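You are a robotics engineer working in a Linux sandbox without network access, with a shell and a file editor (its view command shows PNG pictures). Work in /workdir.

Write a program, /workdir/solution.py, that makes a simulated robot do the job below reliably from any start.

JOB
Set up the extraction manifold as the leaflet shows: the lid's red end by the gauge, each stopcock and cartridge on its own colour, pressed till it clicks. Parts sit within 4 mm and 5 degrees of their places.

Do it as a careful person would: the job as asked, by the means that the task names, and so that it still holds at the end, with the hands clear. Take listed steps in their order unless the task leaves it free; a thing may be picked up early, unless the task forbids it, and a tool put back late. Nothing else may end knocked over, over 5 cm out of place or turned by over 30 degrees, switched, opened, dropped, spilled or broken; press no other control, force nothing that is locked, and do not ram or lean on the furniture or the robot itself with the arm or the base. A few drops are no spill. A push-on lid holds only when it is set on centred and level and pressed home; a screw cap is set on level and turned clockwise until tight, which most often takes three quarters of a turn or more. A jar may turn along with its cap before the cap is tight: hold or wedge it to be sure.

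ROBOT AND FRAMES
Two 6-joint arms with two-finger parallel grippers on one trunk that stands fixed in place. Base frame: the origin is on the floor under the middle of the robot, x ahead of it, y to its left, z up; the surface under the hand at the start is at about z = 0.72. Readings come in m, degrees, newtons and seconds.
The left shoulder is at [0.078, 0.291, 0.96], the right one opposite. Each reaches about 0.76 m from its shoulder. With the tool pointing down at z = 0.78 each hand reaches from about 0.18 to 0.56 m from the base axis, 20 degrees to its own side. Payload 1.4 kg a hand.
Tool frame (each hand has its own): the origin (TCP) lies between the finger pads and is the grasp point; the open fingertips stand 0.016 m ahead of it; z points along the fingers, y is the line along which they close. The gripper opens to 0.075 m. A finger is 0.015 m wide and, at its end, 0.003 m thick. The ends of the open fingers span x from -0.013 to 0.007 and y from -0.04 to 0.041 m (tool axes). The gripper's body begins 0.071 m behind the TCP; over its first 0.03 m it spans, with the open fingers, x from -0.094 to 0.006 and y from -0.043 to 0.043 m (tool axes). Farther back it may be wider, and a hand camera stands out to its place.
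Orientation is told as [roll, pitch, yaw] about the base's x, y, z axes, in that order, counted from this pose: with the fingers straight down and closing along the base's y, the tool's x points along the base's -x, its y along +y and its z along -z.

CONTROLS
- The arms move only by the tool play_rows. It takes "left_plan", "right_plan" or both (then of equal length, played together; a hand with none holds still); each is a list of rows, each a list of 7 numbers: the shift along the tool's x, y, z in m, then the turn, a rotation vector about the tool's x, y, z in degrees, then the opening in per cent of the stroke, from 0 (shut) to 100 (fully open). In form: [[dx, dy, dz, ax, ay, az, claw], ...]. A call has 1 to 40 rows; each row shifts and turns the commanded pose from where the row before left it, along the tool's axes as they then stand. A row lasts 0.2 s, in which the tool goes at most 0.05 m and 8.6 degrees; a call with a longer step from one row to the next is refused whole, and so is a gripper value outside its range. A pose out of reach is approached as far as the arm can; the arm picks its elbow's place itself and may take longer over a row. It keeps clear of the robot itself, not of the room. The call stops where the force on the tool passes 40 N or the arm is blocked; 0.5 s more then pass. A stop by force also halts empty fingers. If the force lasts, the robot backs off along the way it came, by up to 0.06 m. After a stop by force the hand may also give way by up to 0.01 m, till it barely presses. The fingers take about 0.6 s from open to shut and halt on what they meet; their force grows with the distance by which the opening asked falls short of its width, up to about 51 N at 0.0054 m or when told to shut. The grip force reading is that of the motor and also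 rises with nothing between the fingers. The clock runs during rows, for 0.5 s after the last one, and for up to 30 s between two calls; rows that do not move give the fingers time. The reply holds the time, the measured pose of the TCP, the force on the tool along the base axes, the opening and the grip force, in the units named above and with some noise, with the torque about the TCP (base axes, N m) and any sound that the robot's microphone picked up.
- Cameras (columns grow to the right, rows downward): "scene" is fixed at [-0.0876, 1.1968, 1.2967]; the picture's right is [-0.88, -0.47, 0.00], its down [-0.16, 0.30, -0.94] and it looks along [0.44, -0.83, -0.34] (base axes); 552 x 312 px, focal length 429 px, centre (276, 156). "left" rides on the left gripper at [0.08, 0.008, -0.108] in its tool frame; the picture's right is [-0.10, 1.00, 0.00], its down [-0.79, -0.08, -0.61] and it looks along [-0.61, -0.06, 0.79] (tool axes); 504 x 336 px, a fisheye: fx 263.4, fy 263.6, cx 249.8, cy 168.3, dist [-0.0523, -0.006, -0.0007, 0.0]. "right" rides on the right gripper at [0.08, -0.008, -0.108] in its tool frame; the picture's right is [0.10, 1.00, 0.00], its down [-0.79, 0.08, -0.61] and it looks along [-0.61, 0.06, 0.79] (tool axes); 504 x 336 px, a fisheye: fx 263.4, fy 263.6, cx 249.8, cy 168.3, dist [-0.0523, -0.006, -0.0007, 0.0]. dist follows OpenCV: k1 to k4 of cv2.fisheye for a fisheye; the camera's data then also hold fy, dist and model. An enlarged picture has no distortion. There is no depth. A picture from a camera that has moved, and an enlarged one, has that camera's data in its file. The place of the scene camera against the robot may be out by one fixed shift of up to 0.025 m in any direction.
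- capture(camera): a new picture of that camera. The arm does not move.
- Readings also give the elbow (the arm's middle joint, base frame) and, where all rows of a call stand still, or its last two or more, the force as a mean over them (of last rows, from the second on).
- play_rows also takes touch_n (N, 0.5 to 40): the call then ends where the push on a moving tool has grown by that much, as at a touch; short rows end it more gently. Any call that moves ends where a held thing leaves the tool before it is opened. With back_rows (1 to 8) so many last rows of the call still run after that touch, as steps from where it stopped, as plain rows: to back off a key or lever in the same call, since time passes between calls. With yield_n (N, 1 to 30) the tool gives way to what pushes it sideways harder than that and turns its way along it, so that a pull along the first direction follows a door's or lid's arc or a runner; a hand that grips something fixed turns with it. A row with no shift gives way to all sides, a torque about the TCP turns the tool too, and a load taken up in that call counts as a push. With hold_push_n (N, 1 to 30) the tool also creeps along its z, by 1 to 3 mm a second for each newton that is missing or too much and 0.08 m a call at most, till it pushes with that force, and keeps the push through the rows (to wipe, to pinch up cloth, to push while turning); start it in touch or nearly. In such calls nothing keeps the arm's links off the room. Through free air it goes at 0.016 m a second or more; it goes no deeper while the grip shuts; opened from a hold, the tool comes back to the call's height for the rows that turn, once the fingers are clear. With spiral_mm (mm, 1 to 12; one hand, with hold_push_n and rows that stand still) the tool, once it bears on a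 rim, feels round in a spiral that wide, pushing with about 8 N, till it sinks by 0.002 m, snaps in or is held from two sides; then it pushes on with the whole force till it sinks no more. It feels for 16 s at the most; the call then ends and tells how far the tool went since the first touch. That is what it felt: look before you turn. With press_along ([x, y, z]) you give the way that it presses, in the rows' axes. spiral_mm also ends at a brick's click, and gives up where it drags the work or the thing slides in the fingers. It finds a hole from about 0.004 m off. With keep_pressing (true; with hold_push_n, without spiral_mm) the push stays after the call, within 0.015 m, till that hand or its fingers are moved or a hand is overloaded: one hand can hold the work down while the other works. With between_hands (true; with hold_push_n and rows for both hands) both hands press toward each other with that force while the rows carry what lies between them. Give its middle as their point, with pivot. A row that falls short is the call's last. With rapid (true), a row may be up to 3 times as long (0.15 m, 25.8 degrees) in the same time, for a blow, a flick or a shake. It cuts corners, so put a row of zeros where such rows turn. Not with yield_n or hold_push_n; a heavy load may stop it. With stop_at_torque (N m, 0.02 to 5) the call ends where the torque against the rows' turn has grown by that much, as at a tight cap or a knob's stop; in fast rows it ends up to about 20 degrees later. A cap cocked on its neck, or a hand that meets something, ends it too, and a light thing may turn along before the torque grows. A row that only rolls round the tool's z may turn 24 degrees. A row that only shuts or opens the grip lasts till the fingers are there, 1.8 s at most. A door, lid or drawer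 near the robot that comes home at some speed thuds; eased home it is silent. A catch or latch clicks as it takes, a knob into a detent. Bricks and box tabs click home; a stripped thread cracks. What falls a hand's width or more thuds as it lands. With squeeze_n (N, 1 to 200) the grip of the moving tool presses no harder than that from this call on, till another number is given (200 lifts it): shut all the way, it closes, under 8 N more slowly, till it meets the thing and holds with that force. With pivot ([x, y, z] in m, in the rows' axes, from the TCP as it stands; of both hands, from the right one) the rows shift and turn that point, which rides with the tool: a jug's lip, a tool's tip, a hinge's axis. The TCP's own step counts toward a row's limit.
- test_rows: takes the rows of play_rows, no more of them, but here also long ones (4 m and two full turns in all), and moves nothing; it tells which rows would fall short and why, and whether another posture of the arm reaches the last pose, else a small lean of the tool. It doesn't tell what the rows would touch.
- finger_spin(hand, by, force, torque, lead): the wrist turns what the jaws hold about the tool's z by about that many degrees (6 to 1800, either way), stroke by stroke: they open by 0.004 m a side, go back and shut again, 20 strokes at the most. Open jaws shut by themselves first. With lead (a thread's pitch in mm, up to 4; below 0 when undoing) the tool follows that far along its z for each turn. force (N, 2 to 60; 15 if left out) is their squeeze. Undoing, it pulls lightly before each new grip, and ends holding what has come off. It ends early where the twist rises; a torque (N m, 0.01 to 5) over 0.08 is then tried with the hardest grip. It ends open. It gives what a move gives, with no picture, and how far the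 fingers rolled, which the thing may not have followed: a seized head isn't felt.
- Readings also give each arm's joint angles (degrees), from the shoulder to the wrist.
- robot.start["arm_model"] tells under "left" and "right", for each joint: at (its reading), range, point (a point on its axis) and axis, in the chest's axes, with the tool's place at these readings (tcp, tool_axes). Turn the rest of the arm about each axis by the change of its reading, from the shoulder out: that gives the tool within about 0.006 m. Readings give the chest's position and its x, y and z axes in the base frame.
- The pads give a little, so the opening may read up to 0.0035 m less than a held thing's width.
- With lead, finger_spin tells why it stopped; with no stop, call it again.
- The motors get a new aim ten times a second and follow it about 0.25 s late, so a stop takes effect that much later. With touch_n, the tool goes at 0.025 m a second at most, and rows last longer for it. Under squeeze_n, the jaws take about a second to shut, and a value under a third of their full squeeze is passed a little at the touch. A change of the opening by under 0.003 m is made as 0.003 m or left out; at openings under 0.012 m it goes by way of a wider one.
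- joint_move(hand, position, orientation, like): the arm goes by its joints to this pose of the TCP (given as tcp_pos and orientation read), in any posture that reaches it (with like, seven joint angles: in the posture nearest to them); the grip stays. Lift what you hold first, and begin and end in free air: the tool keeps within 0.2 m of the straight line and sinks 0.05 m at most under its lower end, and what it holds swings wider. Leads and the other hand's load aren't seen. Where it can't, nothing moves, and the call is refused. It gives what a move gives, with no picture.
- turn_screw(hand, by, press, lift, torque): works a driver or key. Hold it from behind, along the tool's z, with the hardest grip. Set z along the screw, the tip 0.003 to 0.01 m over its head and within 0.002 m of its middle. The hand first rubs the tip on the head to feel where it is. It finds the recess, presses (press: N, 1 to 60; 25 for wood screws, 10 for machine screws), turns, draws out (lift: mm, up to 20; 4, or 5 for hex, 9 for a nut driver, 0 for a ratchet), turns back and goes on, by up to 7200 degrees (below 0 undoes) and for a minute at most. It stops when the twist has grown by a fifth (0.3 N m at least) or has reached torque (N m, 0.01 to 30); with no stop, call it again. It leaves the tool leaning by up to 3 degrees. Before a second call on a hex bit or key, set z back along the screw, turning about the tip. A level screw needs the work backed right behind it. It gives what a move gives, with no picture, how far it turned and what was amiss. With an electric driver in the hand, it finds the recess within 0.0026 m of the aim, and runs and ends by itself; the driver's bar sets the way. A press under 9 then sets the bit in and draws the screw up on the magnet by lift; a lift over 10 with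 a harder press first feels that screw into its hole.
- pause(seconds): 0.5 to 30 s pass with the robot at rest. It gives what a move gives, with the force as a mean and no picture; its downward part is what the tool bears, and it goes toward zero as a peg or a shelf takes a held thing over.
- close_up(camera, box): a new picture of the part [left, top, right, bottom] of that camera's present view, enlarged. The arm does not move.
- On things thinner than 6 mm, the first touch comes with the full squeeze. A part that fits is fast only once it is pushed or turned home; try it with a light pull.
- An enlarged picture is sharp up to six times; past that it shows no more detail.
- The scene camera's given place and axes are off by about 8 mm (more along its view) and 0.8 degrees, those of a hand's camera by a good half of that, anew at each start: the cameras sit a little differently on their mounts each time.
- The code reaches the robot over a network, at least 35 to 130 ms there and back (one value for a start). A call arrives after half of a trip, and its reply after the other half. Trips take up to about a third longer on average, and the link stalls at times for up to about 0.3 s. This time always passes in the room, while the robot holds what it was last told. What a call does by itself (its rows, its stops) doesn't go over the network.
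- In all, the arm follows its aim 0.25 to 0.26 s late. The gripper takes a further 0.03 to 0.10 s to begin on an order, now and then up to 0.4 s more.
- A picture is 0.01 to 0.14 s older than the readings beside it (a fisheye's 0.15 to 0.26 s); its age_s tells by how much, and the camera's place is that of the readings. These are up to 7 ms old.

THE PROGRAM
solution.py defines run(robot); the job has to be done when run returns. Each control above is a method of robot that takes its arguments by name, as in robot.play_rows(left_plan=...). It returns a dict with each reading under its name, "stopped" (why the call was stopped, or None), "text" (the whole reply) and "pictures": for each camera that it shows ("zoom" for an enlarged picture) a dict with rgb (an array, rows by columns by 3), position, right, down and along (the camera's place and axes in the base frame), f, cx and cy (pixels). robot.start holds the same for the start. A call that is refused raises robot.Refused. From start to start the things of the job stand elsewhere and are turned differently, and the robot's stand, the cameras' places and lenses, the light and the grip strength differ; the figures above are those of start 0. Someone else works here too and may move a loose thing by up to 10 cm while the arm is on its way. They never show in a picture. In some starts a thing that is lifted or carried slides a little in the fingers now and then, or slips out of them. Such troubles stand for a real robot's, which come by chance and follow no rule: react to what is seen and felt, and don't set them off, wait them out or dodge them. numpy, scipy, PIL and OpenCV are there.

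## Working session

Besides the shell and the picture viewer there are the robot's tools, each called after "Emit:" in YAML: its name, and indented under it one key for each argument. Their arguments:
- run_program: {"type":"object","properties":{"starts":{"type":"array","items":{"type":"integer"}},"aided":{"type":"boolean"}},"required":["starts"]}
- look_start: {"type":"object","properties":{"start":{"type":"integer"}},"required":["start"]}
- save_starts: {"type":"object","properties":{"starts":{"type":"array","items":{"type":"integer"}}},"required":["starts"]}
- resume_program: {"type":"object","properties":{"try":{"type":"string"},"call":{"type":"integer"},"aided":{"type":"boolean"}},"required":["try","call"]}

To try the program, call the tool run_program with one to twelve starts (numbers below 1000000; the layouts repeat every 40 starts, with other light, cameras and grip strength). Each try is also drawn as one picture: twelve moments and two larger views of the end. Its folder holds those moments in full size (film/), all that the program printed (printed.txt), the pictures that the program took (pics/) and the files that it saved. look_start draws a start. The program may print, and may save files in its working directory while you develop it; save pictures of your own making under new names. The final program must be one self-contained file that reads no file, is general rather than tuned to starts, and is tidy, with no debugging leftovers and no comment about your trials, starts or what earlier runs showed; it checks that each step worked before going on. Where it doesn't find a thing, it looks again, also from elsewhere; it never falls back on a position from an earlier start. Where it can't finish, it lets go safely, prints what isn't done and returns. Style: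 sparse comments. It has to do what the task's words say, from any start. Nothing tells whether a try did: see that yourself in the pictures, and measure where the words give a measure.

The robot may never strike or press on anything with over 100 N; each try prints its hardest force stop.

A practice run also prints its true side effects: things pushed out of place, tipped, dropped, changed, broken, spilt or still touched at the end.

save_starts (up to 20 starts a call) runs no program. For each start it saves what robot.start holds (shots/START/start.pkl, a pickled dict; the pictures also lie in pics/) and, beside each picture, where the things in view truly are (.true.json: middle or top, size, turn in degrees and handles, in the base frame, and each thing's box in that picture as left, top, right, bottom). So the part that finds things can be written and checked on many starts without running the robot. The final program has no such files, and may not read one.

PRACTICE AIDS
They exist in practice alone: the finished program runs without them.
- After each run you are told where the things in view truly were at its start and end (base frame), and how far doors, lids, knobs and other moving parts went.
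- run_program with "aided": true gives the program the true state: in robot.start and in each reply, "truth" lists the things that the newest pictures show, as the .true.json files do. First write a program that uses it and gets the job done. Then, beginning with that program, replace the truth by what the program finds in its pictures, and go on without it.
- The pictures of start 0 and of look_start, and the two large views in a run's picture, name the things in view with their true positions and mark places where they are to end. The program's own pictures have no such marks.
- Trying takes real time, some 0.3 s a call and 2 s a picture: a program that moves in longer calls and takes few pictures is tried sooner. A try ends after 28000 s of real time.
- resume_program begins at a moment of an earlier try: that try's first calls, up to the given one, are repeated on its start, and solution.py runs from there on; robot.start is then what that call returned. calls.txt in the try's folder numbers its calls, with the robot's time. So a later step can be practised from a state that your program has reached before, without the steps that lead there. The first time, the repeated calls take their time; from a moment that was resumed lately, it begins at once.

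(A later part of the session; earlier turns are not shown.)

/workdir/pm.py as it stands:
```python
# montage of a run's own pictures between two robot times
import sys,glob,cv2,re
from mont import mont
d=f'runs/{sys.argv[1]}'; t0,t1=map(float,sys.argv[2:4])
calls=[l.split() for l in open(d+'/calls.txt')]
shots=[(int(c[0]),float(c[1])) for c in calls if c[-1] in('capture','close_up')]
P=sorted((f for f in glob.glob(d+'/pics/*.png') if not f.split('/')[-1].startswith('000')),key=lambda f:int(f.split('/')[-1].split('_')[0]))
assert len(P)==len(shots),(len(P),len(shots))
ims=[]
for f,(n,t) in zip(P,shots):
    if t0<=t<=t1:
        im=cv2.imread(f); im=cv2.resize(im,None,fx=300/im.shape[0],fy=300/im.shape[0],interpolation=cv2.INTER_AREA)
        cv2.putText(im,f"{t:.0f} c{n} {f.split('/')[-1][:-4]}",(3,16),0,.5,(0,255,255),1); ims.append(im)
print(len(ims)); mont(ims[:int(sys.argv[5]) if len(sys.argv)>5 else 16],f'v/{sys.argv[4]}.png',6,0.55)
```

```bash
cd /workdir && cat src/80_job* && cat src/72_eyes*
```

```text
# ---------------------------------------------------------------- the job

STEPS = ("carrier", "vial", "lid", "stopcock", "cartridge")
FLOOR = 0.009
# Seconds after which no further attempt is begun.
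PATIENCE = 4000


class Job(Hands):
    def need(self, kind, colour=UNKNOWN):
        """The thing as it is known; one that hasn't been seen yet counts as lost."""
        if not self.the(kind, colour):
            self.things.append(Thing(kind, flat(0.45, 0, TABLE, 0), colour, lost=True))
        return self.the(kind, colour)

    def found(self, kind):
        if self.need(kind).lost:
            self.search(self.the(kind))
        return self.the(kind)

    def take_stock(self):
        self.survey()
        for kind in SIGNS:
            try:
                self.found(kind)
            except (Failed, self.robot.Refused):
                self.things.remove(self.the(kind))

    def vacant(self, stations, thing):
        return [s for s in stations if all(norm(t.at() - s.pose[:3, 3]) > 0.012 for t in self.others(thing) if t.kind in LYING)]

    def port(self, colour):
        return Station(self.the("lid"), flat(row(0.035)[colour], 0, 0.023, 0), 0.009, 1)

    def socket(self, stopcock):
        return Station(stopcock, flat(0, 0, 0.032, 0), 0.009)

    def stops(self, thing):
        """Handy places to set the thing down for a new grip: its rack's holes, its port, or across the tank's rim."""
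        rack = self.the(thing.kind + " rack")
        if thing.kind == "lid":
            return [Station(self.the("tank"), flat(x, 0, 0.118, yaw * DEG), 0, 0.5)
                    for x in (-0.05, 0, 0.05) for yaw in range(0, 360, 15) if 25 < yaw % 180 < 155]
        holes = [Station(rack, flat(x, 0, SEAT[thing.kind], 0), SUNK[thing.kind], 1) for x in row(0.04) if rack and not rack.lost]
        return self.vacant(holes, thing) + ([self.port(thing.colour)] if thing.kind == "stopcock" else [])

    def spots(self, thing):
        return self.stops(thing) + free_spots(thing, self.space(thing), 36)

    def refuges(self, thing, cost=0.0):
        """Where to leave a thing that can't go to its goal; if need be from just above the bench, at worst on its end."""
        spots = [replace(s, cost=s.cost + cost) for s in self.spots(thing)]
        lying = [s for s in spots if not s.upright]
        return (spots + [Station(None, shifted(s.pose, 0.007 * EZ), 0, s.cost + 10, drop=0.007) for s in lying]
                + [Station(None, pose(None, s.pose[:3, 3]), 0, cost + 30) for s in lying])

    def plan(self, thing, goals, whim, limit):
        legs = []
        for relays in self.stops, self.spots:
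            if not legs or legs[0].cost > 10 + whim:
                legs += filter(None, [route(thing, goals, lambda: relays(thing), self.arms, self.space(thing), whim, limit)])
        if not legs:
            raise Stuck(f"the {thing} can't be reached")
        return legs[-1]

    def holder(self, thing):
        return next((arm for arm in self.arms if arm.held is thing), None)

    def carry(self, thing, goals, mishaps, whim, limit):
        """One leg of the thing's way. After a mishap with the thing in hand, it is tried again or set down in turn."""
        aims, cost = goals if mishaps % 2 else [], 10
        if not self.holder(thing):
            leg = self.pick(thing, lambda: self.plan(thing, goals, whim, limit))
            aims, cost = goals if leg.station in goals else [leg.station], leg.cost + 6
            if thing.kind == "stopcock" and leg.station is goals[0]:
                self.show_handle(leg.arm)
        self.put(self.holder(thing), aims + self.refuges(thing, cost))

    def catch_up(self, thing, goals):
        """Finds the thing again, and whatever else has to be known to move it."""
        for host in [t for t in self.things if t.lost and t.kind in SIGNS and t is not thing]:
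            with suppress(Stuck):
                self.search(host)
            for t in self.stack(host):
                t.lost = False
        if thing.lost:
            sockets = [self.socket(t) for t in self.others(thing) if t.kind == "stopcock" and t.upright and thing.kind in PARTS]
            self.search(thing, goals + self.stops(thing) + sockets)

    def move(self, thing, shoves, limit):
        """Takes the thing to its place, in as many legs as it takes; tells whether it got there.

        Where all its grips cost more than the limit it is shoved first, so many times at most."""
        note("==", thing, shoves, limit)
        goals, mishaps, troubled, stuck = self.goals(thing), 0, False, False
        for count in range(10 + 2 * shoves):
            if self.arms[0].reply["time_s"] > PATIENCE:
                break
            try:
                if troubled:
                    self.recover()
                troubled = False
                self.catch_up(thing, goals)
                if any(goal.holds(thing) for goal in goals):
                    thing.fast |= thing.kind in WEIGHT
                    note_checkpoint(self, thing)
                    return True
                if stuck:
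                    self.shove(self.best_shove(thing))
                    shoves, stuck = shoves - 1, False
                else:
                    if thing.kind == "stopcock" and count > 3:
                        goals[-1].cost *= 0.6
                    self.carry(thing, goals, mishaps, 0.6 * max(mishaps, count - 3), limit)
            except Stuck as trouble:
                note("STUCK", trouble)
                if stuck or not shoves or thing.lost:
                    break
                stuck = True
            except (Failed, self.robot.Refused) as trouble:
                note("TROUBLE", trouble, thing.centre)
                mishaps, troubled, stuck = mishaps + 1, True, False
                for arm in self.arms:
                    arm.upsets = arm.upsets[-7:] + [arm.tool]
        self.let_go()
        return any(goal.holds(thing) for goal in goals)

    def let_go(self):
        """Sets down whatever is still held; at worst right where it is."""
        for last in False, False, True:
            with suppress(Failed, self.robot.Refused):
                self.recover()
                for arm in self.arms:
                    if arm.held and last:
                        thing, arm.held = arm.held, None
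                        arm.rise(TABLE + 0.002 - thing.corners[:, 2].min())
                        thing.lost, arm.weight = True, 0.0
                        self.recover()
                    elif arm.held:
                        self.put(arm, self.refuges(arm.held))

    # -- the leaflet's steps

    def goals(self, thing):
        if thing.kind == "carrier":
            return [Station(self.found("tank"), flat(0, 0, FLOOR + drop, yaw), 0.118 - FLOOR - drop, 100 * drop, drop=drop)
                    for drop in (0, 0.01, 0.02, 0.03) for yaw in (0, math.pi)]
        if thing.kind == "vial":
            return self.vacant([Station(self.the("carrier"), flat(x, 0, 0.004, 0), 0.063) for x in row(0.035)], thing)[:2]
        if thing.kind == "lid":
            return [Station(self.the("tank"), flat(0, 0, LID_SEAT, 0), 0.009)]
        if thing.kind == "stopcock":
            port = replace(self.port(thing.colour), cost=0, clicks=True)
            return [replace(port, free_turn=False), replace(port, cost=12)]
        return [replace(self.socket(self.the("stopcock", thing.colour)), clicks=True)]

    def members(self, kind):
        if kind == "vial":
            self.found("vial rack")
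            return [t for t in self.things if t.kind == "vial"]
        return [self.need(kind, colour) for colour in (range(6) if kind in PARTS else [UNKNOWN])]

    def place(self, things):
        """Brings all these things to their places, the easy ones first."""
        for shoves, daring in (0, 1), (0, 1), (4, 1.3), (3, 99):
            things = [t for t in things if not self.move(t, shoves, daring * (5 if t.kind in LYING else 2.2))]
        if things:
            raise Failed("not in place: " + ", ".join(map(str, things)))

    def lid_is_home(self):
        lid = self.the("lid")
        for _ in range(3):
            with suppress(Failed, self.robot.Refused):
                self.recover()
                self.catch_up(lid, [])
                self.secure_lid(lid)
                return True
        self.seat_lid(lid)
        lid.lost = False
        return False

    def park(self):
        self.let_go()
        for arm in self.arms:
            with suppress(Failed, self.robot.Refused):
                self.travel(arm, RETREATS[1], STROKE)


def run(robot):
    job, steps, home = Job(robot), list(STEPS), True
    try:
        job.take_stock()
        while steps:
            job.place(job.members(steps[0]))
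            if steps.pop(0) in PARTS:
                home = job.lid_is_home()
        print("The manifold is set up." if home else "All parts are on, but the lid is not seen to lie level in the tank.")
    except (Failed, robot.Refused) as trouble:
        print(f"Stopped ({trouble}). Steps not done: {', '.join(steps)}.")
    finally:
        job.park()
# ---------------------------------------------------------------- moving the arms, and looking again

GOOD = {"tank": 0.24, "carrier": 0.42, "lid": 0.42, "vial": 0.31, "stopcock": 0.28, "cartridge": 0.34,
        "vial rack": 0.3, "stopcock rack": 0.3, "cartridge rack": 0.3}
LOOKOUTS = np.array([(x, y, TABLE) for x in (0.35, 0.57) for y in (-0.46, -0.22, 0.02, 0.26, 0.5)])
RETREATS = PARKED + np.outer((75, 50, 25, 0), (DEG, 0, 0, 0, 0, 0))


class Barred(Failed):
    """No way was found for the arm, and it has not moved."""


class Missing(Failed):
    def __init__(self, thing):
        super().__init__(f"the {thing} is not where it was")
        thing.lost = True


def resting(thing):
    """How well the pose of a thing at rest is known, as seen from a hand."""
    spin = 0.3 if thing.kind == "stopcock" else 0.01
    if thing.kind not in LYING:
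        return spread_matrix((0.004, 0.004, 0.003), (0.007, 0.007, 0.02))
    if thing.upright:
        return spread_matrix((0.004, 0.004, 0.003), (0.025, 0.025, spin))
    return spread_matrix((0.003, 0.006, 0.006), (0.2, 0.015, spin), frame_along(thing.axis, EZ))


def in_hand(arm):
    """A held thing lies midway between the pads, and may have slid or swung along them."""
    if arm.held.kind in LYING:
        prior = spread_matrix((0.003, 0.0006, 0.003), (0.02, 0.08, 0.02), arm.tool[:3, :3])
    else:
        prior = spread_matrix((0.003, 0.001, 0.003), (0.06, 0.08, 0.02), arm.held.pose[:3, :3])
    if arm.held.kind == "stopcock":
        spin = np.outer(*[np.r_[0, 0, 0, arm.held.axis]] * 2)
        prior = (np.eye(6) - spin) @ prior @ (np.eye(6) - spin) + spin / 0.2 ** 2
    lever = np.eye(6)
    lever[:3, 3:] = -skew(apply(arm.tool, PADS) - arm.held.centre)
    return lever.T @ prior @ lever


def wedged(carrier, tank, end):
    """The carrier with one end down in the tank and the other on its rim."""
    return Thing(carrier.kind, tank.pose @ pose(turn(1, -end * 27 * DEG), (end * 0.016, 0, 0.064)))


def lookalikes(thing):
    """What a fit may take this for: a lying part turned about, a long thing shifted by some of its holes."""
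    if thing.kind not in LYING:
        return [replace(thing, pose=thing.pose @ flat(0.035 * holes, 0, 0, 0)) for holes in (-3, -2, -1, 1, 2, 3)]
    return [] if thing.upright else [replace(thing, pose=turned(thing.pose, math.pi * EZ, thing.at(LYING[thing.kind][0])))]


def trusted(found):
    return found.quality > GOOD[found.thing.kind] + 3 / (found.count + 10)


def miscoloured(found, others):
    """Whether a part of another colour suits the pictures much better."""
    def worth(colour):
        guess = replace(found.thing, colour=colour)
        return sum(o.scores().sum() for view in found.views for o in outlines_of([guess], view, others, 0.002))

    return found.thing.kind in PARTS and found.quality < 0.7 and max(map(worth, range(6))) > 1.4 * worth(found.thing.colour)


def fit_pair(groups, priors, views, others, anchor):
    """Fits two groups of things in the views of one or both hands; the anchor group ties the cameras together."""
    def place(k, seen_in):
        found = pinpoint(groups[k], priors[k], seen_in, others + groups[1 - k])
        if trusted(found):
            groups[k] = [t.moved(found.thing.pose @ inv(groups[k][0].pose)) for t in groups[k]]

    groups, views = list(groups), list(views)
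    place(anchor, views[-1:])
    if len(views) > 1:
        seen = locate(groups[anchor], spread_matrix(0.004, 0.01), views[:1], others + groups[1 - anchor])
        views[0] = views[0].moved(inv(seen.change))
    place(1 - anchor, views)
    return fit_all(groups, priors + [LOOSE, FIXED][-len(views):], views, others, 0.002)


class Eyes(Bench):
    def go(self, arm, goal, gap=None):
        around = self.space(arm.held, arm=arm), max(arm.gap, gap or 0), load_of(arm)
        hubs = RETREATS[around[0].clearance(*arm_spheres(arm, RETREATS, *around[1:]), 0.03) > 0.025]
        for stops in [arm.q, goal], *([arm.q, hub, goal] for hub in hubs):
            legs = [clear_path(arm, a, b, *around) for a, b in zip(stops, stops[1:])]
            if all(legs):
                break
        else:
            raise Barred("no free way for the arm")
        path = [arm.q]
        for q in sum(legs, []):
            if span(path[-1], q) > 0:
                path += arm.joint_path(q, path[-1], 0.8 if arm.weight else 1.1) + [q]
        note("travel", arm.side, len(path), goal / DEG)
        aims, before = arm.aims_for(path[1:] + [goal] * 2), arm.motor
        rows = arm.rows(aims[:len(aims) // 2])
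        if gap and not arm.held:
            arm.set_gap(gap)
        if play({arm: rows + arm.rows(aims[len(aims) // 2:])}):
            raise Failed("the arm was stopped on its way")
        if span(arm.q, goal) > 0.06 and abs(arm.stray).max() < 2.2 * DEG:
            raise Failed("the arm fell short")
        if abs(arm.stray).max() > 2.2 * DEG:
            arm.anchor()
            arm.follow([goal], False)
        else:
            arm.learn(before)
        note("arrived", (arm.q - goal) / DEG)

    def travel(self, arm, goal, gap=None):
        """Takes the arm through free air to these joint angles; the other arm makes way."""
        other = arm.other
        sweep = arm_spheres(arm, np.linspace(arm.q, goal, 12), max(arm.gap, gap or 0), load_of(arm))
        clear = (q for q in [other.q, *RETREATS] if Space(arm_solids(other, q)).clearance(*sweep, 0.04).min() > 0.028)
        aside = next(clear, PARKED)
        if span(other.q, aside) > 0.03:
            self.go(other, aside)
        self.go(arm, goal, gap)

    def withdraw(self, arm):
        """Lifts the hand straight up till it is clear of everything."""
        heights = np.arange(0, 0.15, 0.01)
        q, slack = reachable(arm, shifted(arm.tool, heights[:, None] * EZ))
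        spheres = arm_spheres(arm, q, arm.gap, load_of(arm))
        tight = (self.space(arm.held).clearance(*spheres) < 0.008) | (headroom(*spheres) < 0.04)
        if tight[0]:
            arm.rise(heights[tight & (slack > -3 * DEG)].max(initial=0) + 0.01)

    def watch(self, arms, point, worth):
        """Takes one of these hands to the worthiest place from which its camera sees the point."""
        choices = []
        for arm in arms:
            other, camera = arm.other, arm.tool @ arm.mount
            q, eyes = vantages(arm, point)
            if unit(apply(inv(camera), point)) @ (0, -0.3, 0.95) > 0.95:
                q, eyes = np.r_[q, [arm.q]], np.r_[eyes, [camera[:3, 3]]]
            score = worth(eyes - point) - 0.3 * span(q, arm.q) + 0.15 * (span(q, arm.q) == 0)
            centres, radii = arm_spheres(other, other.q[None], other.gap)
            for spot in point + np.outer((0, 0.012), EZ):
                score -= 0.7 * (self.space(other.held).solids.cast(spot, unit(eyes - spot))[0] < norm(eyes - spot))
            order = np.argsort(-score)
            order = order[in_sight(eyes[order], point, centres[0], radii + 0.003)][:600]
            score[order] -= 0.4 * ~in_sight(eyes[order], point + 0.012 * EZ, centres[0], radii + 0.001)
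            order = order[np.argsort(-score[order])][:300]
            if len(order):
                spheres = arm_spheres(arm, q[order], arm.gap if arm.held else STROKE, load_of(arm))
                room = self.space(arm.held, arm=arm).clearance(*spheres, 0.04)
                choices += [(score[k], arm, q[k]) for k in order[(room > 0.03) & (headroom(*spheres) > 0.12)][:48:8]]
        for score, arm, q in sorted(choices, key=lambda choice: -choice[0]):
            note("watch", arm.side, score)
            with suppress(Barred):
                if span(q, arm.q) > 0:
                    (self.go if arm.other.held else self.travel)(arm, q, STROKE)
                return arm
        return None

    # -- measuring

    def forget_corrections(self):
        for arm in self.arms:
            arm.correct(-arm.bias)

    def adopt(self, thing, place, arms):
        """Takes over a measured pose. A small shift is put down to the arms; returns their correction."""
        shift = replace(thing, pose=place).centre - thing.centre
        excess = shift * (1, 1, 0) * max(1 - 0.004 / (norm(shift[:2]) + 1e-9), 0)
        self.relocate(thing, shifted(place, -shift))
        self.relocate(thing.root, shifted(thing.root.pose, excess))
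        for arm in arms:
            arm.correct(excess - shift)
        return pose(None, excess - shift)

    def spot(self, arm, thing, earlier=()):
        """Checks a resting thing's pose from where the hand is, and that of a rack that it lies close to."""
        views = [*earlier, self.zoom(arm, thing.corners, 0.015)]
        found = pinpoint([thing], resting(thing), views, self.others(thing))
        if found.quality < 0.65:
            guesses, margin = (lookalikes(thing), 0) if thing.kind in LYING else (lookalikes(found.thing), 0.12)
            rivals = [pinpoint([guess], resting(guess), views, self.others(thing)) for guess in guesses]
            found = best([rival for rival in rivals if rival.quality > found.quality + margin]) or found
        note_fit("spot", [thing], [found], self.others(thing))
        if not trusted(found) or miscoloured(found, self.others(thing)):
            raise Missing(thing)
        view = views[-1].moved(self.adopt(thing, found.thing.pose, [arm]))
        for rack in (t for t in self.hemming(thing, 0.015) if t.kind != "tank"):
            found = locate([rack], resting(rack), [view], self.others(rack))
            note_fit("rack", [rack], [found], self.others(rack))
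            if found.quality > 0.5:
                self.relocate(rack, found.thing.pose)
        if not thing.upright and not earlier:
            self.spot_neighbours(arm, thing)
        return view

    def spot_neighbours(self, arm, thing):
        """Takes note of parts that have come to lie beside this one."""
        overhead = Overhead([self.picture(arm)], (thing.centre[:2] - 0.08, thing.centre[:2] + 0.08))
        for colour in range(6):
            loose = {t.kind: t for t in self.things if t.colour == colour and t is not thing and not t.fast}
            others = self.others(*loose.values())
            for found in find_lying(loose, colour, overhead, others) if loose else ():
                part = loose[found.thing.kind]
                note_fit("beside", [part], [found], others)
                if found.quality > 0.55 and all(norm(t.centre - found.thing.centre) > 0.005 for t in self.others()):
                    note("MOVED", part)
                    part.pose, part.host, part.depth, part.lost = found.thing.pose, None, 0.0, False

    def spot_lid(self, arm, lid):
        """Finds how the loose lid lies on the tank: level, or with either side dropped in."""
        views, others = [self.zoom(arm, lid.corners, 0.015)], self.others(lid)
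        level = flat(*lid.at()[:2], lid.host.at(0.1135)[2], yaw_of(lid.pose))
        prior = spread_matrix((0.005, 0.005, 0.005), (0.025, 0.025, 0.015), level[:3, :3])
        found = best([locate([replace(lid, pose=level @ pose(turn(0, roll * DEG)))], prior, views, others) for roll in (0, -5, 5)])
        note_fit("lid", [lid], [found], others)
        if not trusted(found):
            raise Missing(lid)
        self.relocate(lid, found.thing.pose)

    def check_hold(self, arm):
        thing = arm.held
        found = locate([thing], in_hand(arm), [self.zoom(arm, thing.corners, 0.01)], self.others(thing))
        note_fit("hold", [thing], [found], self.others(thing))
        if trusted(found):
            arm.hold(thing, found.thing.pose)

    def show_handle(self, arm):
        """Holds a stopcock up to the other hand's camera, to see how it is turned in the fingers."""
        thing, side = arm.held, SIDES[arm.side]
        x, y, azimuth, elevation, roll = np.array(list(product(
            (0.38, 0.46), (0, 0.12), np.array([70, 100, 130]) * DEG, np.array([20, 45]) * DEG, np.arange(0, 360, 15) * DEG))).T
        R = turn(2, -side * azimuth) @ turn(1, -elevation) @ turn(0, roll) @ turn(2, math.pi / 2)
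        q, slack = reachable(arm, pose(R, np.c_[x, side * y, 0 * x + TABLE + 0.25]) @ arm.grasp)
        q = q[(slack > 3 * DEG) & (self.space(thing).clearance(*arm_spheres(arm, q, arm.gap, load_of(arm)), 0.04) > 0.03)]
        if not len(q):
            return
        with suppress(Barred):
            self.travel(arm, q[span(q, arm.q).argmin()])
            if self.watch([arm.other], thing.centre, lambda way: -unit(way) @ thing.pose[:3, 1] - 2 * norm(way)):
                prior = spread_matrix(0.005, (0.04, 0.04, 0.3), thing.pose[:3, :3])
                found = pinpoint([thing], prior, [self.zoom(arm.other, thing.corners, 0.015)], [])
                note_fit("show", [thing], [found], [])
                if trusted(found):
                    arm.hold(thing, thing.pose @ flat(0, 0, 0, spin_between(thing.pose, found.thing.pose)))

    def sight(self, arm, helper, thing, station):
        """Measures a thing and its station's host in the same pictures, and returns the thing's pose if it was seen."""
        host, points = station.host, np.r_[thing.corners, [station.mouth]]
        groups = [[thing], [host.host, host] if host.kind == "stopcock" else [host]]
        host, others = groups[1][0], self.others(*groups[0], *groups[1])
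        priors = [in_hand(arm) if arm.held else resting(thing), resting(host)]
        views = [self.zoom(a, points, 0.015) for a in (helper, arm) if a]
        tries = []
        for anchor in [0] if host.kind == "tank" else [1, 0]:
            if not tries or any(len(s) > 40 and s.mean() < 0.4 for found in tries[0] for s in found.scores):
                tries.append(fit_pair(groups, priors, views, others, anchor))
        fits = max(tries, key=lambda pair: pair[0].quality + pair[1].quality)
        note_fit("sight", [thing, host], fits, others, groups[1][1:])
        if fits[1].quality < 0.7 * GOOD[host.kind] and (host.kind != "tank" or fits[1].count > 60):
            raise Missing(host)
        if trusted(fits[0]) and arm.held:
            spin = spin_between(thing.pose, fits[0].thing.pose) if thing.kind in LYING else 0
            arm.hold(thing, fits[0].thing.pose @ flat(0, 0, 0, -spin))
        if helper:
            helper.correct(apply(fits[0].views[0].pose @ inv(views[0].pose), station.mouth) - station.mouth)
        correction = self.adopt(host, fits[1].thing.pose, [a for a in (helper, arm) if a]) if trusted(fits[1]) else np.eye(4)
        return correction @ fits[0].thing.pose if trusted(fits[0]) else None

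    # -- searching

    def search(self, thing, holes=()):
        """Looks for a lost thing: where it last was, then all over the bench. A stack is told by its top."""
        stack = self.stack(thing)
        for t in stack:
            t.lost = False
        thing = max([thing] + [t for t in stack if t.kind in SIGNS and t.fast], key=lambda t: t.centre[2])
        thing.lost, last = True, thing.centre * (1, 1, 0) + TABLE * EZ
        arms = [arm for arm in self.arms if not arm.weight]
        for arm in (arm for arm in self.arms if arm.weight):
            with suppress(Barred):
                self.travel(arm, RETREATS[1])
        for point in [last, *sorted(LOOKOUTS, key=lambda p: norm(p - last))]:
            views = []
            for angle in np.array([0, 120, 240]) * DEG:
                aside = heading(angle + math.atan2(point[1], point[0]))
                arm = self.watch(arms, point + 0.05 * aside + 0.05 * EZ, lambda way: -6 * norm(way - 0.1 * aside - 0.26 * EZ))
                if arm:
                    views.append(self.picture(arm))
            found = views and self.recognise(thing, holes, views, point)
            note_search(thing, found, views, self.others(thing))
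            if found and found.quality > GOOD[thing.kind] + 0.05:
                if thing.kind in SIGNS and thing.fast:
                    root = thing.root
                    self.relocate(root, rested(root.moved(found.thing.pose @ inv(thing.pose))))
                else:
                    self.relocate(thing, found.thing.pose)
                    thing.host, thing.depth = found.thing.host, found.thing.depth
                thing.lost = False
                self.count_vials()
                self.fence()
                return
        raise Stuck(f"the {thing} is nowhere to be seen")

    def recognise(self, thing, holes, views, point):
        """The best fit of a lost thing to views of the bench round this point."""
        def overhead(floor=TABLE):
            half = 0.25 if thing.kind in SIGNS or thing.host else 0.18
            return Overhead(views, (point[:2] - half, point[:2] + half), floor)

        def big(one, floor=TABLE):
            beside = [t for t in self.others(*self.stack(one.root)) if t.kind in SIGNS and one.kind not in WEIGHT]
            found = find_big(one.kind, overhead(floor), beside)
            if found and one.kind not in ("lid", "tank") and found.thing.pose[:3, 0] @ one.pose[:3, 0] < 0:
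                found.thing.pose = found.thing.pose @ flat(0, 0, 0, math.pi)
            return found

        def near(kind):
            return [t for t in others if t.kind == kind and norm((t.centre - point)[:2]) < 0.22]

        others, fits = self.others(*self.stack(thing)), []
        if thing.kind in WEIGHT and not thing.fast:
            inside = [0.009] * (thing.kind == "carrier")
            floors = [TABLE] + [tank.at(height)[2] for tank in near("tank") for height in [0.114] + inside]
            guesses = [found.thing for floor in floors for found in [big(thing, floor)] if found]
            guesses += [wedged(thing, tank, end) for tank in near("tank") for end in (-1, 1) if inside]
            fits = [self.lodged(guess, views) for guess in guesses]
        elif thing.kind in SIGNS:
            fits = [big(thing, thing.at()[2] if thing.fast else TABLE)]
        else:
            rack = thing.host and "rack" in thing.host.kind and big(thing.host)
            if rack and trusted(rack):
                self.relocate(thing.host, rack.thing.pose)
            for floor, least in [(TABLE, 0)] + [(lid.at(0.015)[2], 0.55) for lid in near("lid")]:
                fits += [f for f in find_lying([thing.kind], thing.colour, overhead(floor), others) if f.quality > least]
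        for hole in (h for h in holes if thing.kind in LYING and norm((h.mouth - point)[:2]) < 0.2):
            guess = Thing(thing.kind, hole.seat, thing.colour, hole.host, hole.depth + hole.drop)
            fits.append(pinpoint([guess], resting(guess), views, others))
        return best([f for f in fits if f and all(norm(t.centre - f.thing.centre) > 0.01 for t in others)])

    def lodged(self, guess, views):
        """A carrier or lid may rest aslant on something, and in or on the tank."""
        loose = spread_matrix((0.008, 0.008, 0.01), (0.12, 0.06, 0.04), guess.pose[:3, :3])
        found, aslant, tank = fit([guess], resting(guess), views, [], 0.002), locate([guess], loose, views, []), self.the("tank")
        found = aslant if aslant.quality > found.quality + 0.08 else found
        x, y, z = apply(inv(tank.pose), found.thing.at())
        if abs(x) < 0.12 and abs(y) < 0.05:
            found.thing.host, found.thing.depth = tank, max(EXTENT["tank"][2] - z, 0)
        return found
```

```bash
cd /workdir && cat runs/035_start142/printed.txt | head -50; cat t134.py; ls runs/035_start142/pics | head -40; head -40 runs/035_start142/calls.txt | cut -c1-200
```

```text
Stopped (not in place: blue stopcock). Steps not done: stopcock, cartridge.
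import sys,glob,importlib.util,pickle,types,numpy as np
def load(path,name):
    sp=importlib.util.spec_from_file_location(name,path); m=importlib.util.module_from_spec(sp); sys.modules[name]=m; sp.loader.exec_module(m); return m
def interp(M,s):
    log,start=pickle.load(open(f'/workdir/runs/009_start{s}/survey.pkl','rb'))
    J=M.Job(types.SimpleNamespace(start=start)); A={a.side:a for a in J.arms}
    V=[M.View(start['pictures'][sd],A[sd]) for sd in M.SIDES]
    for l in log:
        a=A[l['side']]; a.motor,a.way,a.gap=l['motor'],l['way'],l['gap']; V.append(M.View(l['pic'],a))
    J.interpret(V); return J
M=load(sys.argv[1],'m'); J=interp(M,int(sys.argv[2]))
a=J.arms[0]; sp=J.space(arm=a)
print(len(J.things),np.round(sum(np.abs(t.pose).sum() for t in J.things),6),len(J.posts),np.round(np.abs(sp.solids.pose).sum(),6),np.round(sp.solids.size.sum(),6),np.round(M.load_spheres(J.the('lid'),np.eye(4)).sum(),6),np.round(M.easiest_pick(J.the('stopcock',2),J.arms,sp),6))
000_left.json
000_left.png
000_right.json
000_right.png
000_scene.json
000_scene.png
005_left.json
005_left.png
006_right.json
006_right.png
008_left.json
008_left.png
009_right.json
009_right.png
012_left.json
012_left.png
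013_right.json
013_right.png
015_left.json
015_left.png
016_right.json
016_right.png
019_left.json
019_left.png
020_right.json
020_right.png
022_left.json
022_left.png
023_right.json
023_right.png
026_left.json
026_left.png
027_right.json
027_right.png
029_left.json
029_left.png
030_right.json
030_right.png
033_left.json
033_left.png
1 0.8 s joint_move
2 1.5 s joint_move
3 7.3 s play_rows
4 7.3 s capture
5 7.4 s capture
6 10.6 s play_rows
7 10.6 s capture
8 10.7 s capture
9 13.8 s play_rows
10 13.9 s capture
11 13.9 s capture
12 16.9 s play_rows
13 17.0 s capture
14 17.0 s capture
15 22.8 s play_rows
16 22.8 s capture
17 22.9 s capture
18 27.3 s play_rows
19 27.3 s capture
20 27.4 s capture
21 33.1 s play_rows
22 33.2 s capture
23 33.3 s capture
24 36.5 s play_rows
25 36.5 s capture
26 36.5 s capture
27 39.7 s play_rows
28 39.8 s capture
29 39.8 s capture
30 43.2 s play_rows
31 43.3 s capture
32 43.3 s capture
33 61.1 s play_rows
34 61.8 s joint_move
35 64.6 s play_rows
36 64.6 s capture
37 67.2 s play_rows
38 67.3 s capture
39 69.5 s play_rows
40 71.1 s play_rows
```

View /workdir/v/b.png

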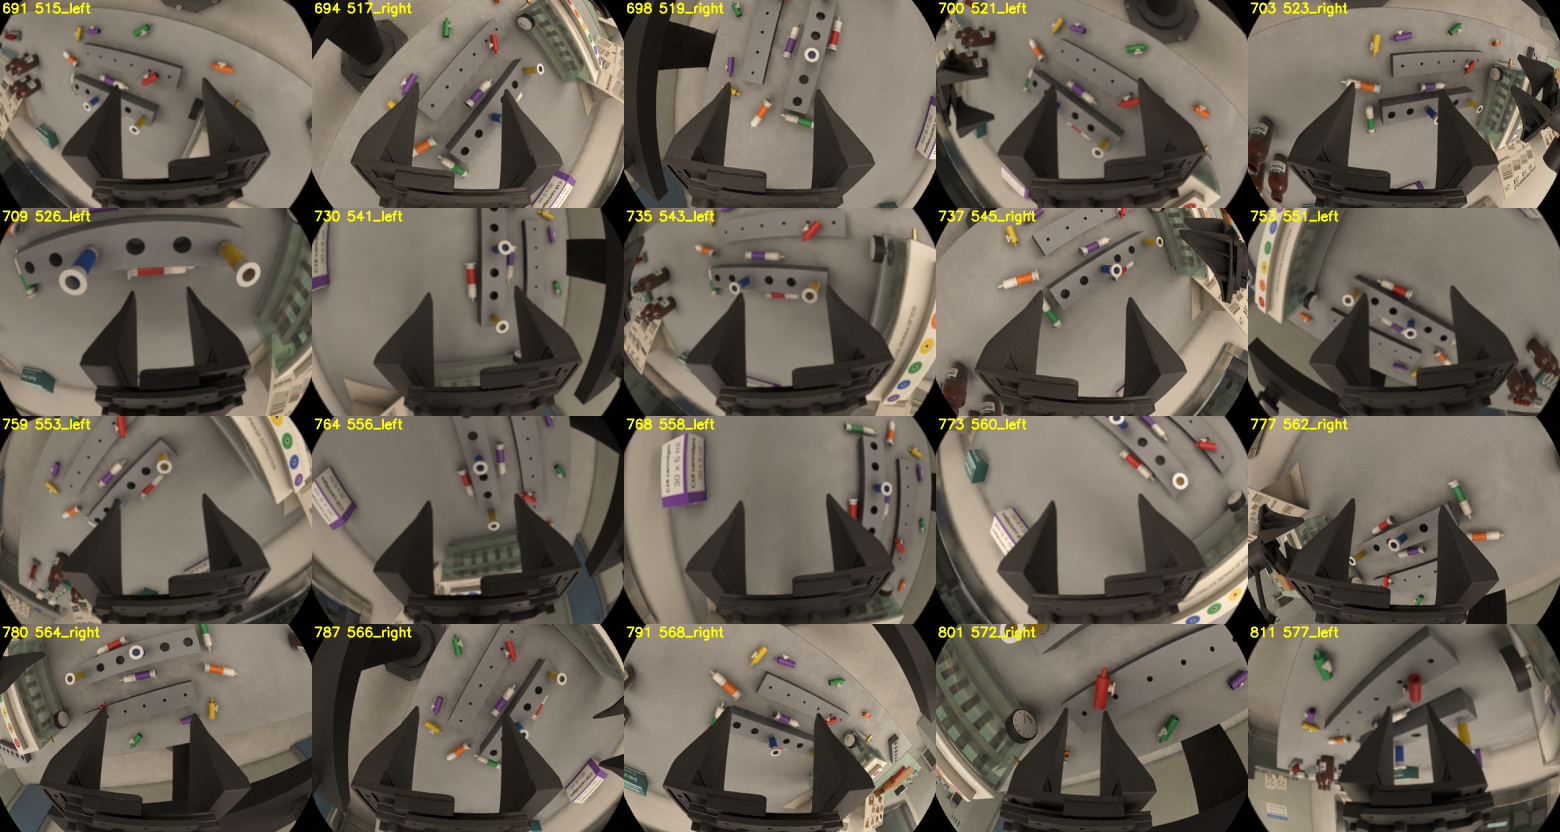

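```bash
cd /workdir && python3 pm.py 035_start142 440 700 a 60 && awk '$2>440 && $2<760' runs/035_start142/calls.txt | awk '{printf "%s:%s:%s  ", $1,$2,$4}' ; ls runs/035_start142; cat src/20_arm.py
```

```text
34
317:443.5:play_rows  318:446.5:play_rows  319:450.5:play_rows  320:450.6:capture  321:456.2:play_rows  322:456.2:capture  323:458.6:play_rows  324:458.6:capture  325:462.3:play_rows  326:467.1:play_rows  327:467.1:capture  328:474.9:play_rows  329:475.0:capture  330:476.6:play_rows  331:476.6:capture  332:478.8:play_rows  333:480.1:play_rows  334:481.1:play_rows  335:482.3:play_rows  336:483.2:play_rows  337:485.2:play_rows  338:487.1:play_rows  339:487.2:capture  340:490.1:play_rows  341:497.0:play_rows  342:499.1:play_rows  343:500.7:play_rows  344:502.5:play_rows  345:505.0:play_rows  346:507.2:play_rows  347:512.5:play_rows  348:517.2:play_rows  349:517.3:capture  350:518.9:play_rows  351:520.6:play_rows  352:520.7:capture  353:521.7:play_rows  354:523.1:play_rows  355:524.0:play_rows  356:525.0:play_rows  357:526.0:play_rows  358:527.9:play_rows  359:529.7:play_rows  360:529.7:capture  361:535.0:play_rows  362:540.2:play_rows  363:540.3:close_up  364:540.3:capture  365:541.7:play_rows  366:542.6:play_rows  367:543.6:play_rows  368:544.6:play_rows  369:545.5:play_rows  370:547.7:play_rows  371:548.6:play_rows  372:550.2:play_rows  373:551.6:play_rows  374:551.6:capture  375:557.1:play_rows  376:560.9:play_rows  377:562.6:play_rows  378:562.7:capture  379:564.6:play_rows  380:565.5:play_rows  381:567.1:play_rows  382:568.3:play_rows  383:569.5:play_rows  384:570.6:play_rows  385:571.8:play_rows  386:572.9:play_rows  387:574.1:play_rows  388:575.5:play_rows  389:577.2:play_rows  390:577.3:capture  391:581.7:play_rows  392:583.1:play_rows  393:583.1:capture  394:584.8:play_rows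  395:585.8:play_rows  396:586.8:play_rows  397:588.3:play_rows  398:589.3:play_rows  399:590.2:play_rows  400:591.4:play_rows  401:592.6:play_rows  402:593.7:play_rows  403:594.9:play_rows  404:596.0:play_rows  405:597.2:play_rows  406:598.6:play_rows  407:600.3:play_rows  408:600.4:capture  409:604.4:play_rows  410:605.8:play_rows  411:605.8:capture  412:607.5:play_rows  413:608.5:play_rows  414:610.3:play_rows  415:611.4:play_rows  416:612.6:play_rows  417:613.7:play_rows  418:614.9:play_rows  419:616.0:play_rows  420:617.2:play_rows  421:618.6:play_rows  422:619.7:play_rows  423:621.3:play_rows  424:623.0:play_rows  425:623.1:capture  426:631.4:play_rows  427:631.5:close_up  428:631.7:capture  429:633.5:play_rows  430:633.5:close_up  431:634.8:play_rows  432:635.8:play_rows  433:636.7:play_rows  434:638.1:play_rows  435:639.1:play_rows  436:640.0:play_rows  437:641.2:play_rows  438:643.2:play_rows  439:644.5:play_rows  440:644.6:close_up  441:648.0:play_rows  442:649.5:play_rows  443:650.7:play_rows  444:651.9:play_rows  445:653.5:play_rows  446:654.6:play_rows  447:659.1:play_rows  448:659.2:close_up  449:659.4:capture  450:661.6:play_rows  451:661.7:close_up  452:661.9:capture  453:663.9:play_rows  454:663.9:close_up  455:665.2:play_rows  456:666.6:play_rows  457:667.5:play_rows  458:668.7:play_rows  459:670.7:play_rows  460:672.2:play_rows  461:674.4:play_rows  462:681.5:play_rows  463:681.5:close_up  464:686.2:play_rows  465:686.2:capture  466:690.5:play_rows  467:690.6:capture  468:694.2:play_rows  469:694.3:capture  470:697.6:play_rows  471:697.6:capture  472:699.5:play_rows  473:699.6:capture  474:703.3:play_rows  475:703.3:capture  476:708.8:play_rows  477:708.9:close_up  478:709.4:capture  479:712.8:play_rows  480:714.6:play_rows  481:714.7:close_up  482:716.3:play_rows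  483:717.2:play_rows  484:719.0:play_rows  485:719.7:joint_move  486:720.5:joint_move  487:721.5:play_rows  488:722.4:play_rows  489:724.0:play_rows  490:725.7:play_rows  491:730.4:play_rows  492:730.5:capture  493:734.9:play_rows  494:735.0:capture  495:737.3:play_rows  496:737.3:capture  497:743.1:play_rows  498:746.7:play_rows  499:746.8:close_up  500:748.5:play_rows  501:753.0:play_rows  502:753.0:capture  503:758.7:play_rows  504:758.8:capture  calls.txt
film
film.png
pics
printed.txt
solution.py
# ---------------------------------------------------------------- the arms

SAG = np.array([0, 0.05, 0.07, 0.2, 0.3, 0]) * DEG
LASH = np.array([0.12, 0.05, 0.03, 0.07, 0.1, 0.16]) * DEG
LOADED_LASH = np.array([0, 0.04, 0.0, 0.13, 0.08, 0.07]) * DEG
DRAG = np.array([0.3, 0.3, 0.4, 0.55, 0.72, 0.52]) * DEG
DRAG_PER_NM = np.array([0, 0.11, 0.11, 0.45, 0.3, 0]) * DEG
# How far a nudge of each joint tends to go wrong: going on, and turning back.
SCATTER = np.array([[0.06, 0.2, 0.2, 0.06, 0.06, 0.07], [0.2, 0.35, 0.35, 0.14, 0.14, 0.15]]) * DEG
NUDGES = [list(joints) for count in range(1, 6) for joints in combinations((0, 2, 3, 4, 5), count)]
STROKE = 0.075
LEAN = turned(np.eye(4), (0, -1.1 * DEG, 0), np.array([0.28, 0, TABLE]))


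def read_pose(reply, side):
    roll, pitch, yaw = np.array(reply[side + "_orientation"]) * DEG
    return pose(turn(2, yaw) @ turn(1, pitch) @ turn(0, roll) @ DOWN, reply[side + "_tcp_pos"])


class Arm:
    """One soft arm. Callers deal in true poses; offsets, sag and friction are made up for here."""

    def __init__(self, robot, side):
        self.robot, self.side = robot, side
        self.offset, self.base, self.bias = np.zeros(6), LEAN, np.zeros(3)
        self.claw, self.way = 100.0, np.zeros(6)
        self.held, self.grasp, self.width, self.weight, self.clicked = None, np.eye(4), 0.0, 0.0, False
        # Lag of each joint behind its command: (drag + drag per N m * load) * way + bias.
        self.lag = np.stack([DRAG, DRAG_PER_NM, np.zeros(6)], 1)
        self.lag_cov = np.array([np.diag([0.25 * DEG, 0.3 * k + 1e-6, 0.3 * DEG]) ** 2 for k in DRAG_PER_NM])
        self.read(robot.start)
        self.other, self.adrift, self.upsets = None, True, []
        self.aim, self.aim_pose = self.motor, read_pose(robot.start, side)
        picture = robot.start["pictures"][side]
        self.mount = inv(read_pose(robot.start, side)) @ picture_pose(picture)
        self.lens, self.cast = Lens(picture), np.ones(3, np.float32)

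    # -- where it is

    def read(self, reply):
        self.reply, side = reply, self.side
        q = np.array(reply[side + "_joint angles"])[[0, 1, 3, 4, 5, 6]] * DEG
        J = jacobian(side, q)[:3]
        miss = np.array(reply[side + "_tcp_pos"]) - fk(side, q)[:3, 3]
        self.motor = q + J.T @ np.linalg.solve(J @ J.T + 0.05 * np.eye(3), miss)
        self.gap = reply[side + "_finger_gap"]
        sounds = re.findall("snap|click|pop", reply["text"])
        self.clicked = sounds[-1] != "pop" if sounds else self.clicked
        self.correct(0)

    def correct(self, shift):
        """Takes note that hereabouts the tool is off by this much."""
        self.base, self.bias = shifted(self.base, shift), self.bias + shift
        if self.held:
            self.held.pose = self.tool @ inv(self.grasp)

    def anchor(self):
        """At the start and after a stop the command isn't known exactly, so it is set anew."""
        q = self.motor if self.motor[2] > 20 * DEG else ik(self.side, fk(self.side, self.motor))[0]
        self.aim = q + self.lead(q, 0 * self.way)
        self.aim_pose = fk(self.side, self.aim)
        R = self.aim_pose[:3, :3] @ DOWN
        angles = np.arctan2((R[2, 1], -R[2, 0], R[1, 0]), (R[2, 2], norm(R[:2, 0]), R[0, 0])) / DEG
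        with suppress(self.robot.Refused):
            self.read(self.robot.joint_move(hand=self.side, position=self.aim_pose[:3, 3].tolist(), orientation=angles.tolist(),
                                            like=np.insert(q / DEG, 2, 0).tolist()))
            self.adrift = bool(self.reply["stopped"])
        note("anchored", self.side, not self.adrift, (self.aim - self.motor) / DEG)

    def wind(self, q, way):
        """How far the links stand from the motors."""
        torque = gravity_torque(self.side, q)
        return self.offset + SAG * torque + LOADED_LASH * np.tanh(torque / 0.05) - LASH * way

    @property
    def q(self):
        return self.motor + self.wind(self.motor, self.way)

    @property
    def tool(self):
        return self.fk(self.q)

    def fk(self, q):
        return self.base @ fk(self.side, q)

    def ik(self, T):
        return ik(self.side, inv(self.base) @ T)

    def jacobian(self, q, point):
        return np.kron(np.eye(2), self.base[:3, :3]) @ jacobian(self.side, q, point)

    # -- what it holds

    def hold(self, thing, place):
        self.held, thing.pose, self.grasp = thing, place, inv(place) @ self.tool

    @property
    def tip(self):
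        """The held thing's lower end in the tool frame."""
        return inv(self.grasp)[:3, 3]

    @property
    def emptied(self):
        return self.claw == 0 and self.gap < max(self.width - 0.005, 0.0012)

    def tool_for(self, station, height):
        return shifted(station.pose, height * EZ) @ self.grasp

    def set_gap(self, gap):
        self.claw = float(np.clip(100 * gap / STROKE, 0, 100))

    def grip(self, gap, rows):
        self.set_gap(gap)
        self.send([self.aim] * rows)

    # -- friction

    def _lag_terms(self, q, way):
        load = abs(gravity_torque(self.side, q))
        return np.stack([way, way * load, np.ones_like(load)], -1)

    def lead(self, q, way):
        """How far the command must lie beyond the motors to move them this way."""
        borne = self.weight * self.jacobian(q, self.tip)[..., 2, :] / STIFFNESS if self.weight else 0
        return (self._lag_terms(q, way) * self.lag).sum(-1) + borne

    def command(self, q, way):
        return q - self.wind(q, way) + self.lead(q, way)

    @property
    def stray(self):
        """How the present lag differs from the expected one."""
        return self.aim - self.motor - self.lead(self.motor, self.way)

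    def learn(self, before):
        moved = (self.motor - before) * self.way > 0.3 * DEG
        terms, miss = self._lag_terms(self.motor, self.way), self.stray
        for j in np.flatnonzero(moved & (abs(miss) < 1.2 * DEG) & (not self.weight)):
            self.lag_cov[j][2, 2] += (0.03 * DEG) ** 2
            spread = self.lag_cov[j] @ terms[j]
            gain = spread / (terms[j] @ spread + (0.2 * DEG) ** 2)
            self.lag[j] += gain * miss[j]
            self.lag_cov[j] -= np.outer(gain, spread)

    def aims_for(self, path):
        """Commands that make the links follow these joint angles; joints that needn't move are eased."""
        path, ways = np.array(path), []
        here, way = self.q, self.way.copy()
        for k, q in enumerate(path):
            soon = path[min(k + 2, len(path) - 1)] - here
            way = np.where(abs(soon) > 0.1 * DEG, np.sign(soon), way)
            here = np.where((q - here) * way > 0, q, here)
            ways.append(way)
        still = (abs(path - self.q) <= 0.1 * DEG).all(0)
        slack = self.motor + self.lead(self.motor, 0 * way)
        eased = slack + np.clip((self.aim - slack) / 2, -DRAG, DRAG)
        self.way = way
        return np.where(still, eased, self.command(path, np.array(ways)))

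    # -- moving

    def rows(self, aims):
        """Rows of play_rows that lead through these commanded joint angles."""
        rows, ahead = [], [np.clip(aim, LOW + [0, 0, 18 * DEG, 0, 0, 0], HIGH) for aim in aims]
        while ahead:
            T = fk(self.side, ahead[0])
            step = inv(self.aim_pose) @ T
            shift, spin = step[:3, 3], rotvec(step[:3, :3]) / DEG
            if norm(shift) > 0.049 or norm(spin) > 8.5:
                ahead.insert(0, (self.aim + ahead[0]) / 2)
            else:
                rows.append([*shift.tolist(), *spin.tolist(), self.claw])
                self.aim, self.aim_pose = ahead.pop(0), T
        return rows

    def send(self, aims):
        note_aims(self, aims)
        if abs(np.diff([self.aim, *aims], axis=0)).max() > 30 * DEG:
            raise Failed("a pose is out of the arm's reach")
        return play({self: self.rows(aims)})

    def follow(self, path, free=True):
        before = self.motor
        stopped = self.send(self.aims_for([*path] + [path[-1]] * (2 if free else 1)))
        if free and not stopped:
            self.learn(before)
        return stopped

    def joint_path(self, goal, start, pace):
        T = fk(self.side, np.linspace(start, goal, 9))
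        steps = inv(T[:-1]) @ T[1:]
        need = max(norm(steps[:, :3, 3]).max() / 0.04, max(norm(rotvec(s[:3, :3])) for s in steps) / (7 * DEG))
        return list(np.linspace(start, goal, int(8 * need / pace) + 2)[1:])

    def glide(self, goal, step=0.01, free=True):
        """Moves the tool along a straight line."""
        start = self.tool
        twist = twist_of(goal @ inv(start), start[:3, 3])
        count = int(max(norm(twist[:3]) / step, norm(twist[3:]) / (4 * DEG))) + 1
        poses = motion(np.linspace(0, 1, count + 1)[1:, None] * twist, start[:3, 3]) @ start
        return self.follow(self.ik(poses)[0], free)

    def rise(self, height, step=0.008, free=False):
        return self.glide(shifted(self.tool, height * EZ), step, free)

    def swung(self, q, point, height):
        """The posture in which the shoulder alone has brought a point of the tool to this height."""
        q = q.copy()
        for _ in range(3):
            q[1] += (height - apply(self.fk(q), point)[2]) / self.jacobian(q, point)[2, 1]
        return q

    def above(self, goal, point, height):
        return self.swung(self.ik(goal)[0], point, apply(goal, point)[2] + height)

    def dip(self, point, height):
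        """Moves the shoulder alone, so that the tool keeps to a known arc however the joint sticks."""
        count = int(abs(apply(self.tool, point)[2] - height) / 0.005) + 1
        return self.follow(np.linspace(self.q, self.swung(self.q, point, height), count + 1)[1:], False)

    def settle(self, point, height):
        for _ in range(2):
            if abs(apply(self.tool, point)[2] - height) > 0.0012:
                self.nudge(self.swung(self.q, point, height) - self.q)

    def take_aim(self, goal, point, within, turn_within, tries=5):
        """Nudges as few joints as will do, till a dip would bring a point of the tool to its place in the goal.

        Returns how far the point has been moved."""
        start = apply(self.tool, point)
        scale = np.r_[within, within, 0.006, np.ones(3) * turn_within]
        for tried in range(tries + 1):
            q = self.swung(self.q, point, apply(goal, point)[2])
            T, J = self.fk(q), self.jacobian(q, point)
            miss = twist_of(goal @ inv(T), apply(T, point)) / scale
            effect = (J - np.outer(J[:, 1] * (1, 1, 0, 1, 1, 1), J[2] / J[2, 1])) / scale[:, None]
            least, change = miss @ miss, np.zeros(6)
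            if norm((miss * scale)[:3]) > 0.04 or norm((miss * scale)[3:]) > 25 * DEG:
                raise Failed("the hand is far from its aim")
            if tried == tries or norm(miss[:2]) < 1 and norm(miss[3:]) < 1.5:
                break
            for joints in NUDGES:
                step = np.zeros(6)
                step[joints] = np.linalg.lstsq(effect[:, joints], miss, rcond=None)[0]
                scatter = np.where(step * self.way > 0, *SCATTER) * (step != 0) * norm(effect.T)
                cost = norm(effect @ step - miss) ** 2 + scatter @ scatter * (0.3 if tried < 2 else 1)
                if cost < least and abs(step).max() < 12 * DEG:
                    least, change = cost, step
            if not change.any():
                break
            note_nudge(self, miss * scale, change)
            self.nudge(change)
        note("aimed", tried, 1000 * (miss * scale)[:2], (miss * scale)[3:] / DEG)
        return norm(apply(self.tool, point) - start)

    def nudge(self, change):
        way = np.where(change == 0, self.way, np.sign(change))
        spare = np.where(way == self.way, np.clip(self.stray * way, -0.1 * DEG, 0.5 * DEG), 0) * way
        aim = np.where(change == 0, self.aim, self.command(self.q + change, way) + spare)
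        self.way = way
        self.send([aim] * 2)

    def press(self, goal, push, at, rows=3, keen=1):
        """Makes for a pose, with a push at a point of the tool that grows over the rows; if keen, against the joints' friction."""
        q = self.ik(goal)[0]
        self.way = np.where(abs(q - self.q) > 0.1 * DEG, np.sign(q - self.q), self.way)
        aim = self.command(q, keen * self.way) + push @ self.jacobian(q, at)[:3] / STIFFNESS
        return self.send([*np.linspace(self.aim, aim, rows + 1)[1:], aim])

    def urge(self, way, length, most):
        """Steps the fingertips along this way, pushing as hard as that takes up to the most; returns how far they got."""
        start, gone, push, risen = self.tool, 0.0, 0.0, 0.0
        for _ in range(22):
            if gone < length and push <= most:
                self.press(shifted(start, (gone + 0.005) * way - risen * EZ), push * (way - 0.25 * EZ), PADS, 2)
                moved = apply(self.tool, PADS) - apply(start, PADS)
                note("urged", push, 1000 * moved @ way, 1000 * moved[2])
                push = max(push + max(1.5, most / 9) * (1 if moved @ way < gone + 0.002 else -1), 0)
                gone, risen = moved @ way, np.clip(risen + 0.7 * moved[2], -0.004, 0.008)
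        return gone


def play(plans):
    """Plays the rows of one or both arms; tells why they were stopped, if they were."""
    one, elbow = next(iter(plans)), min(min(arm.motor[2], arm.aim[2]) for arm in plans)
    # Near full stretch an arm takes seconds to come to rest.
    length = max(len(rows) for rows in plans.values()) + int(np.interp(elbow / DEG, (33, 48), (11, 0)))
    for first in range(0, length, 40):
        count = min(40, length - first)
        reply = one.robot.play_rows(**{arm.side + "_plan": (rows[first:] + [[0] * 6 + [arm.claw]] * count)[:count]
                                       for arm, rows in plans.items()})
        for arm in one, one.other:
            arm.read(reply)
            arm.adrift |= bool(reply["stopped"]) or f"{arm.side} hand out of reach" in reply["text"]
        note_reply(reply, plans)
        for arm in one, one.other:
            if arm.adrift and (reply["stopped"] or first + count == length):
                arm.anchor()
        for arm in plans:
            if arm.held and arm.emptied:
                raise Failed(f"the {arm.held.kind} left the fingers")
        if reply["stopped"]:
            return reply["stopped"]
    return None
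```

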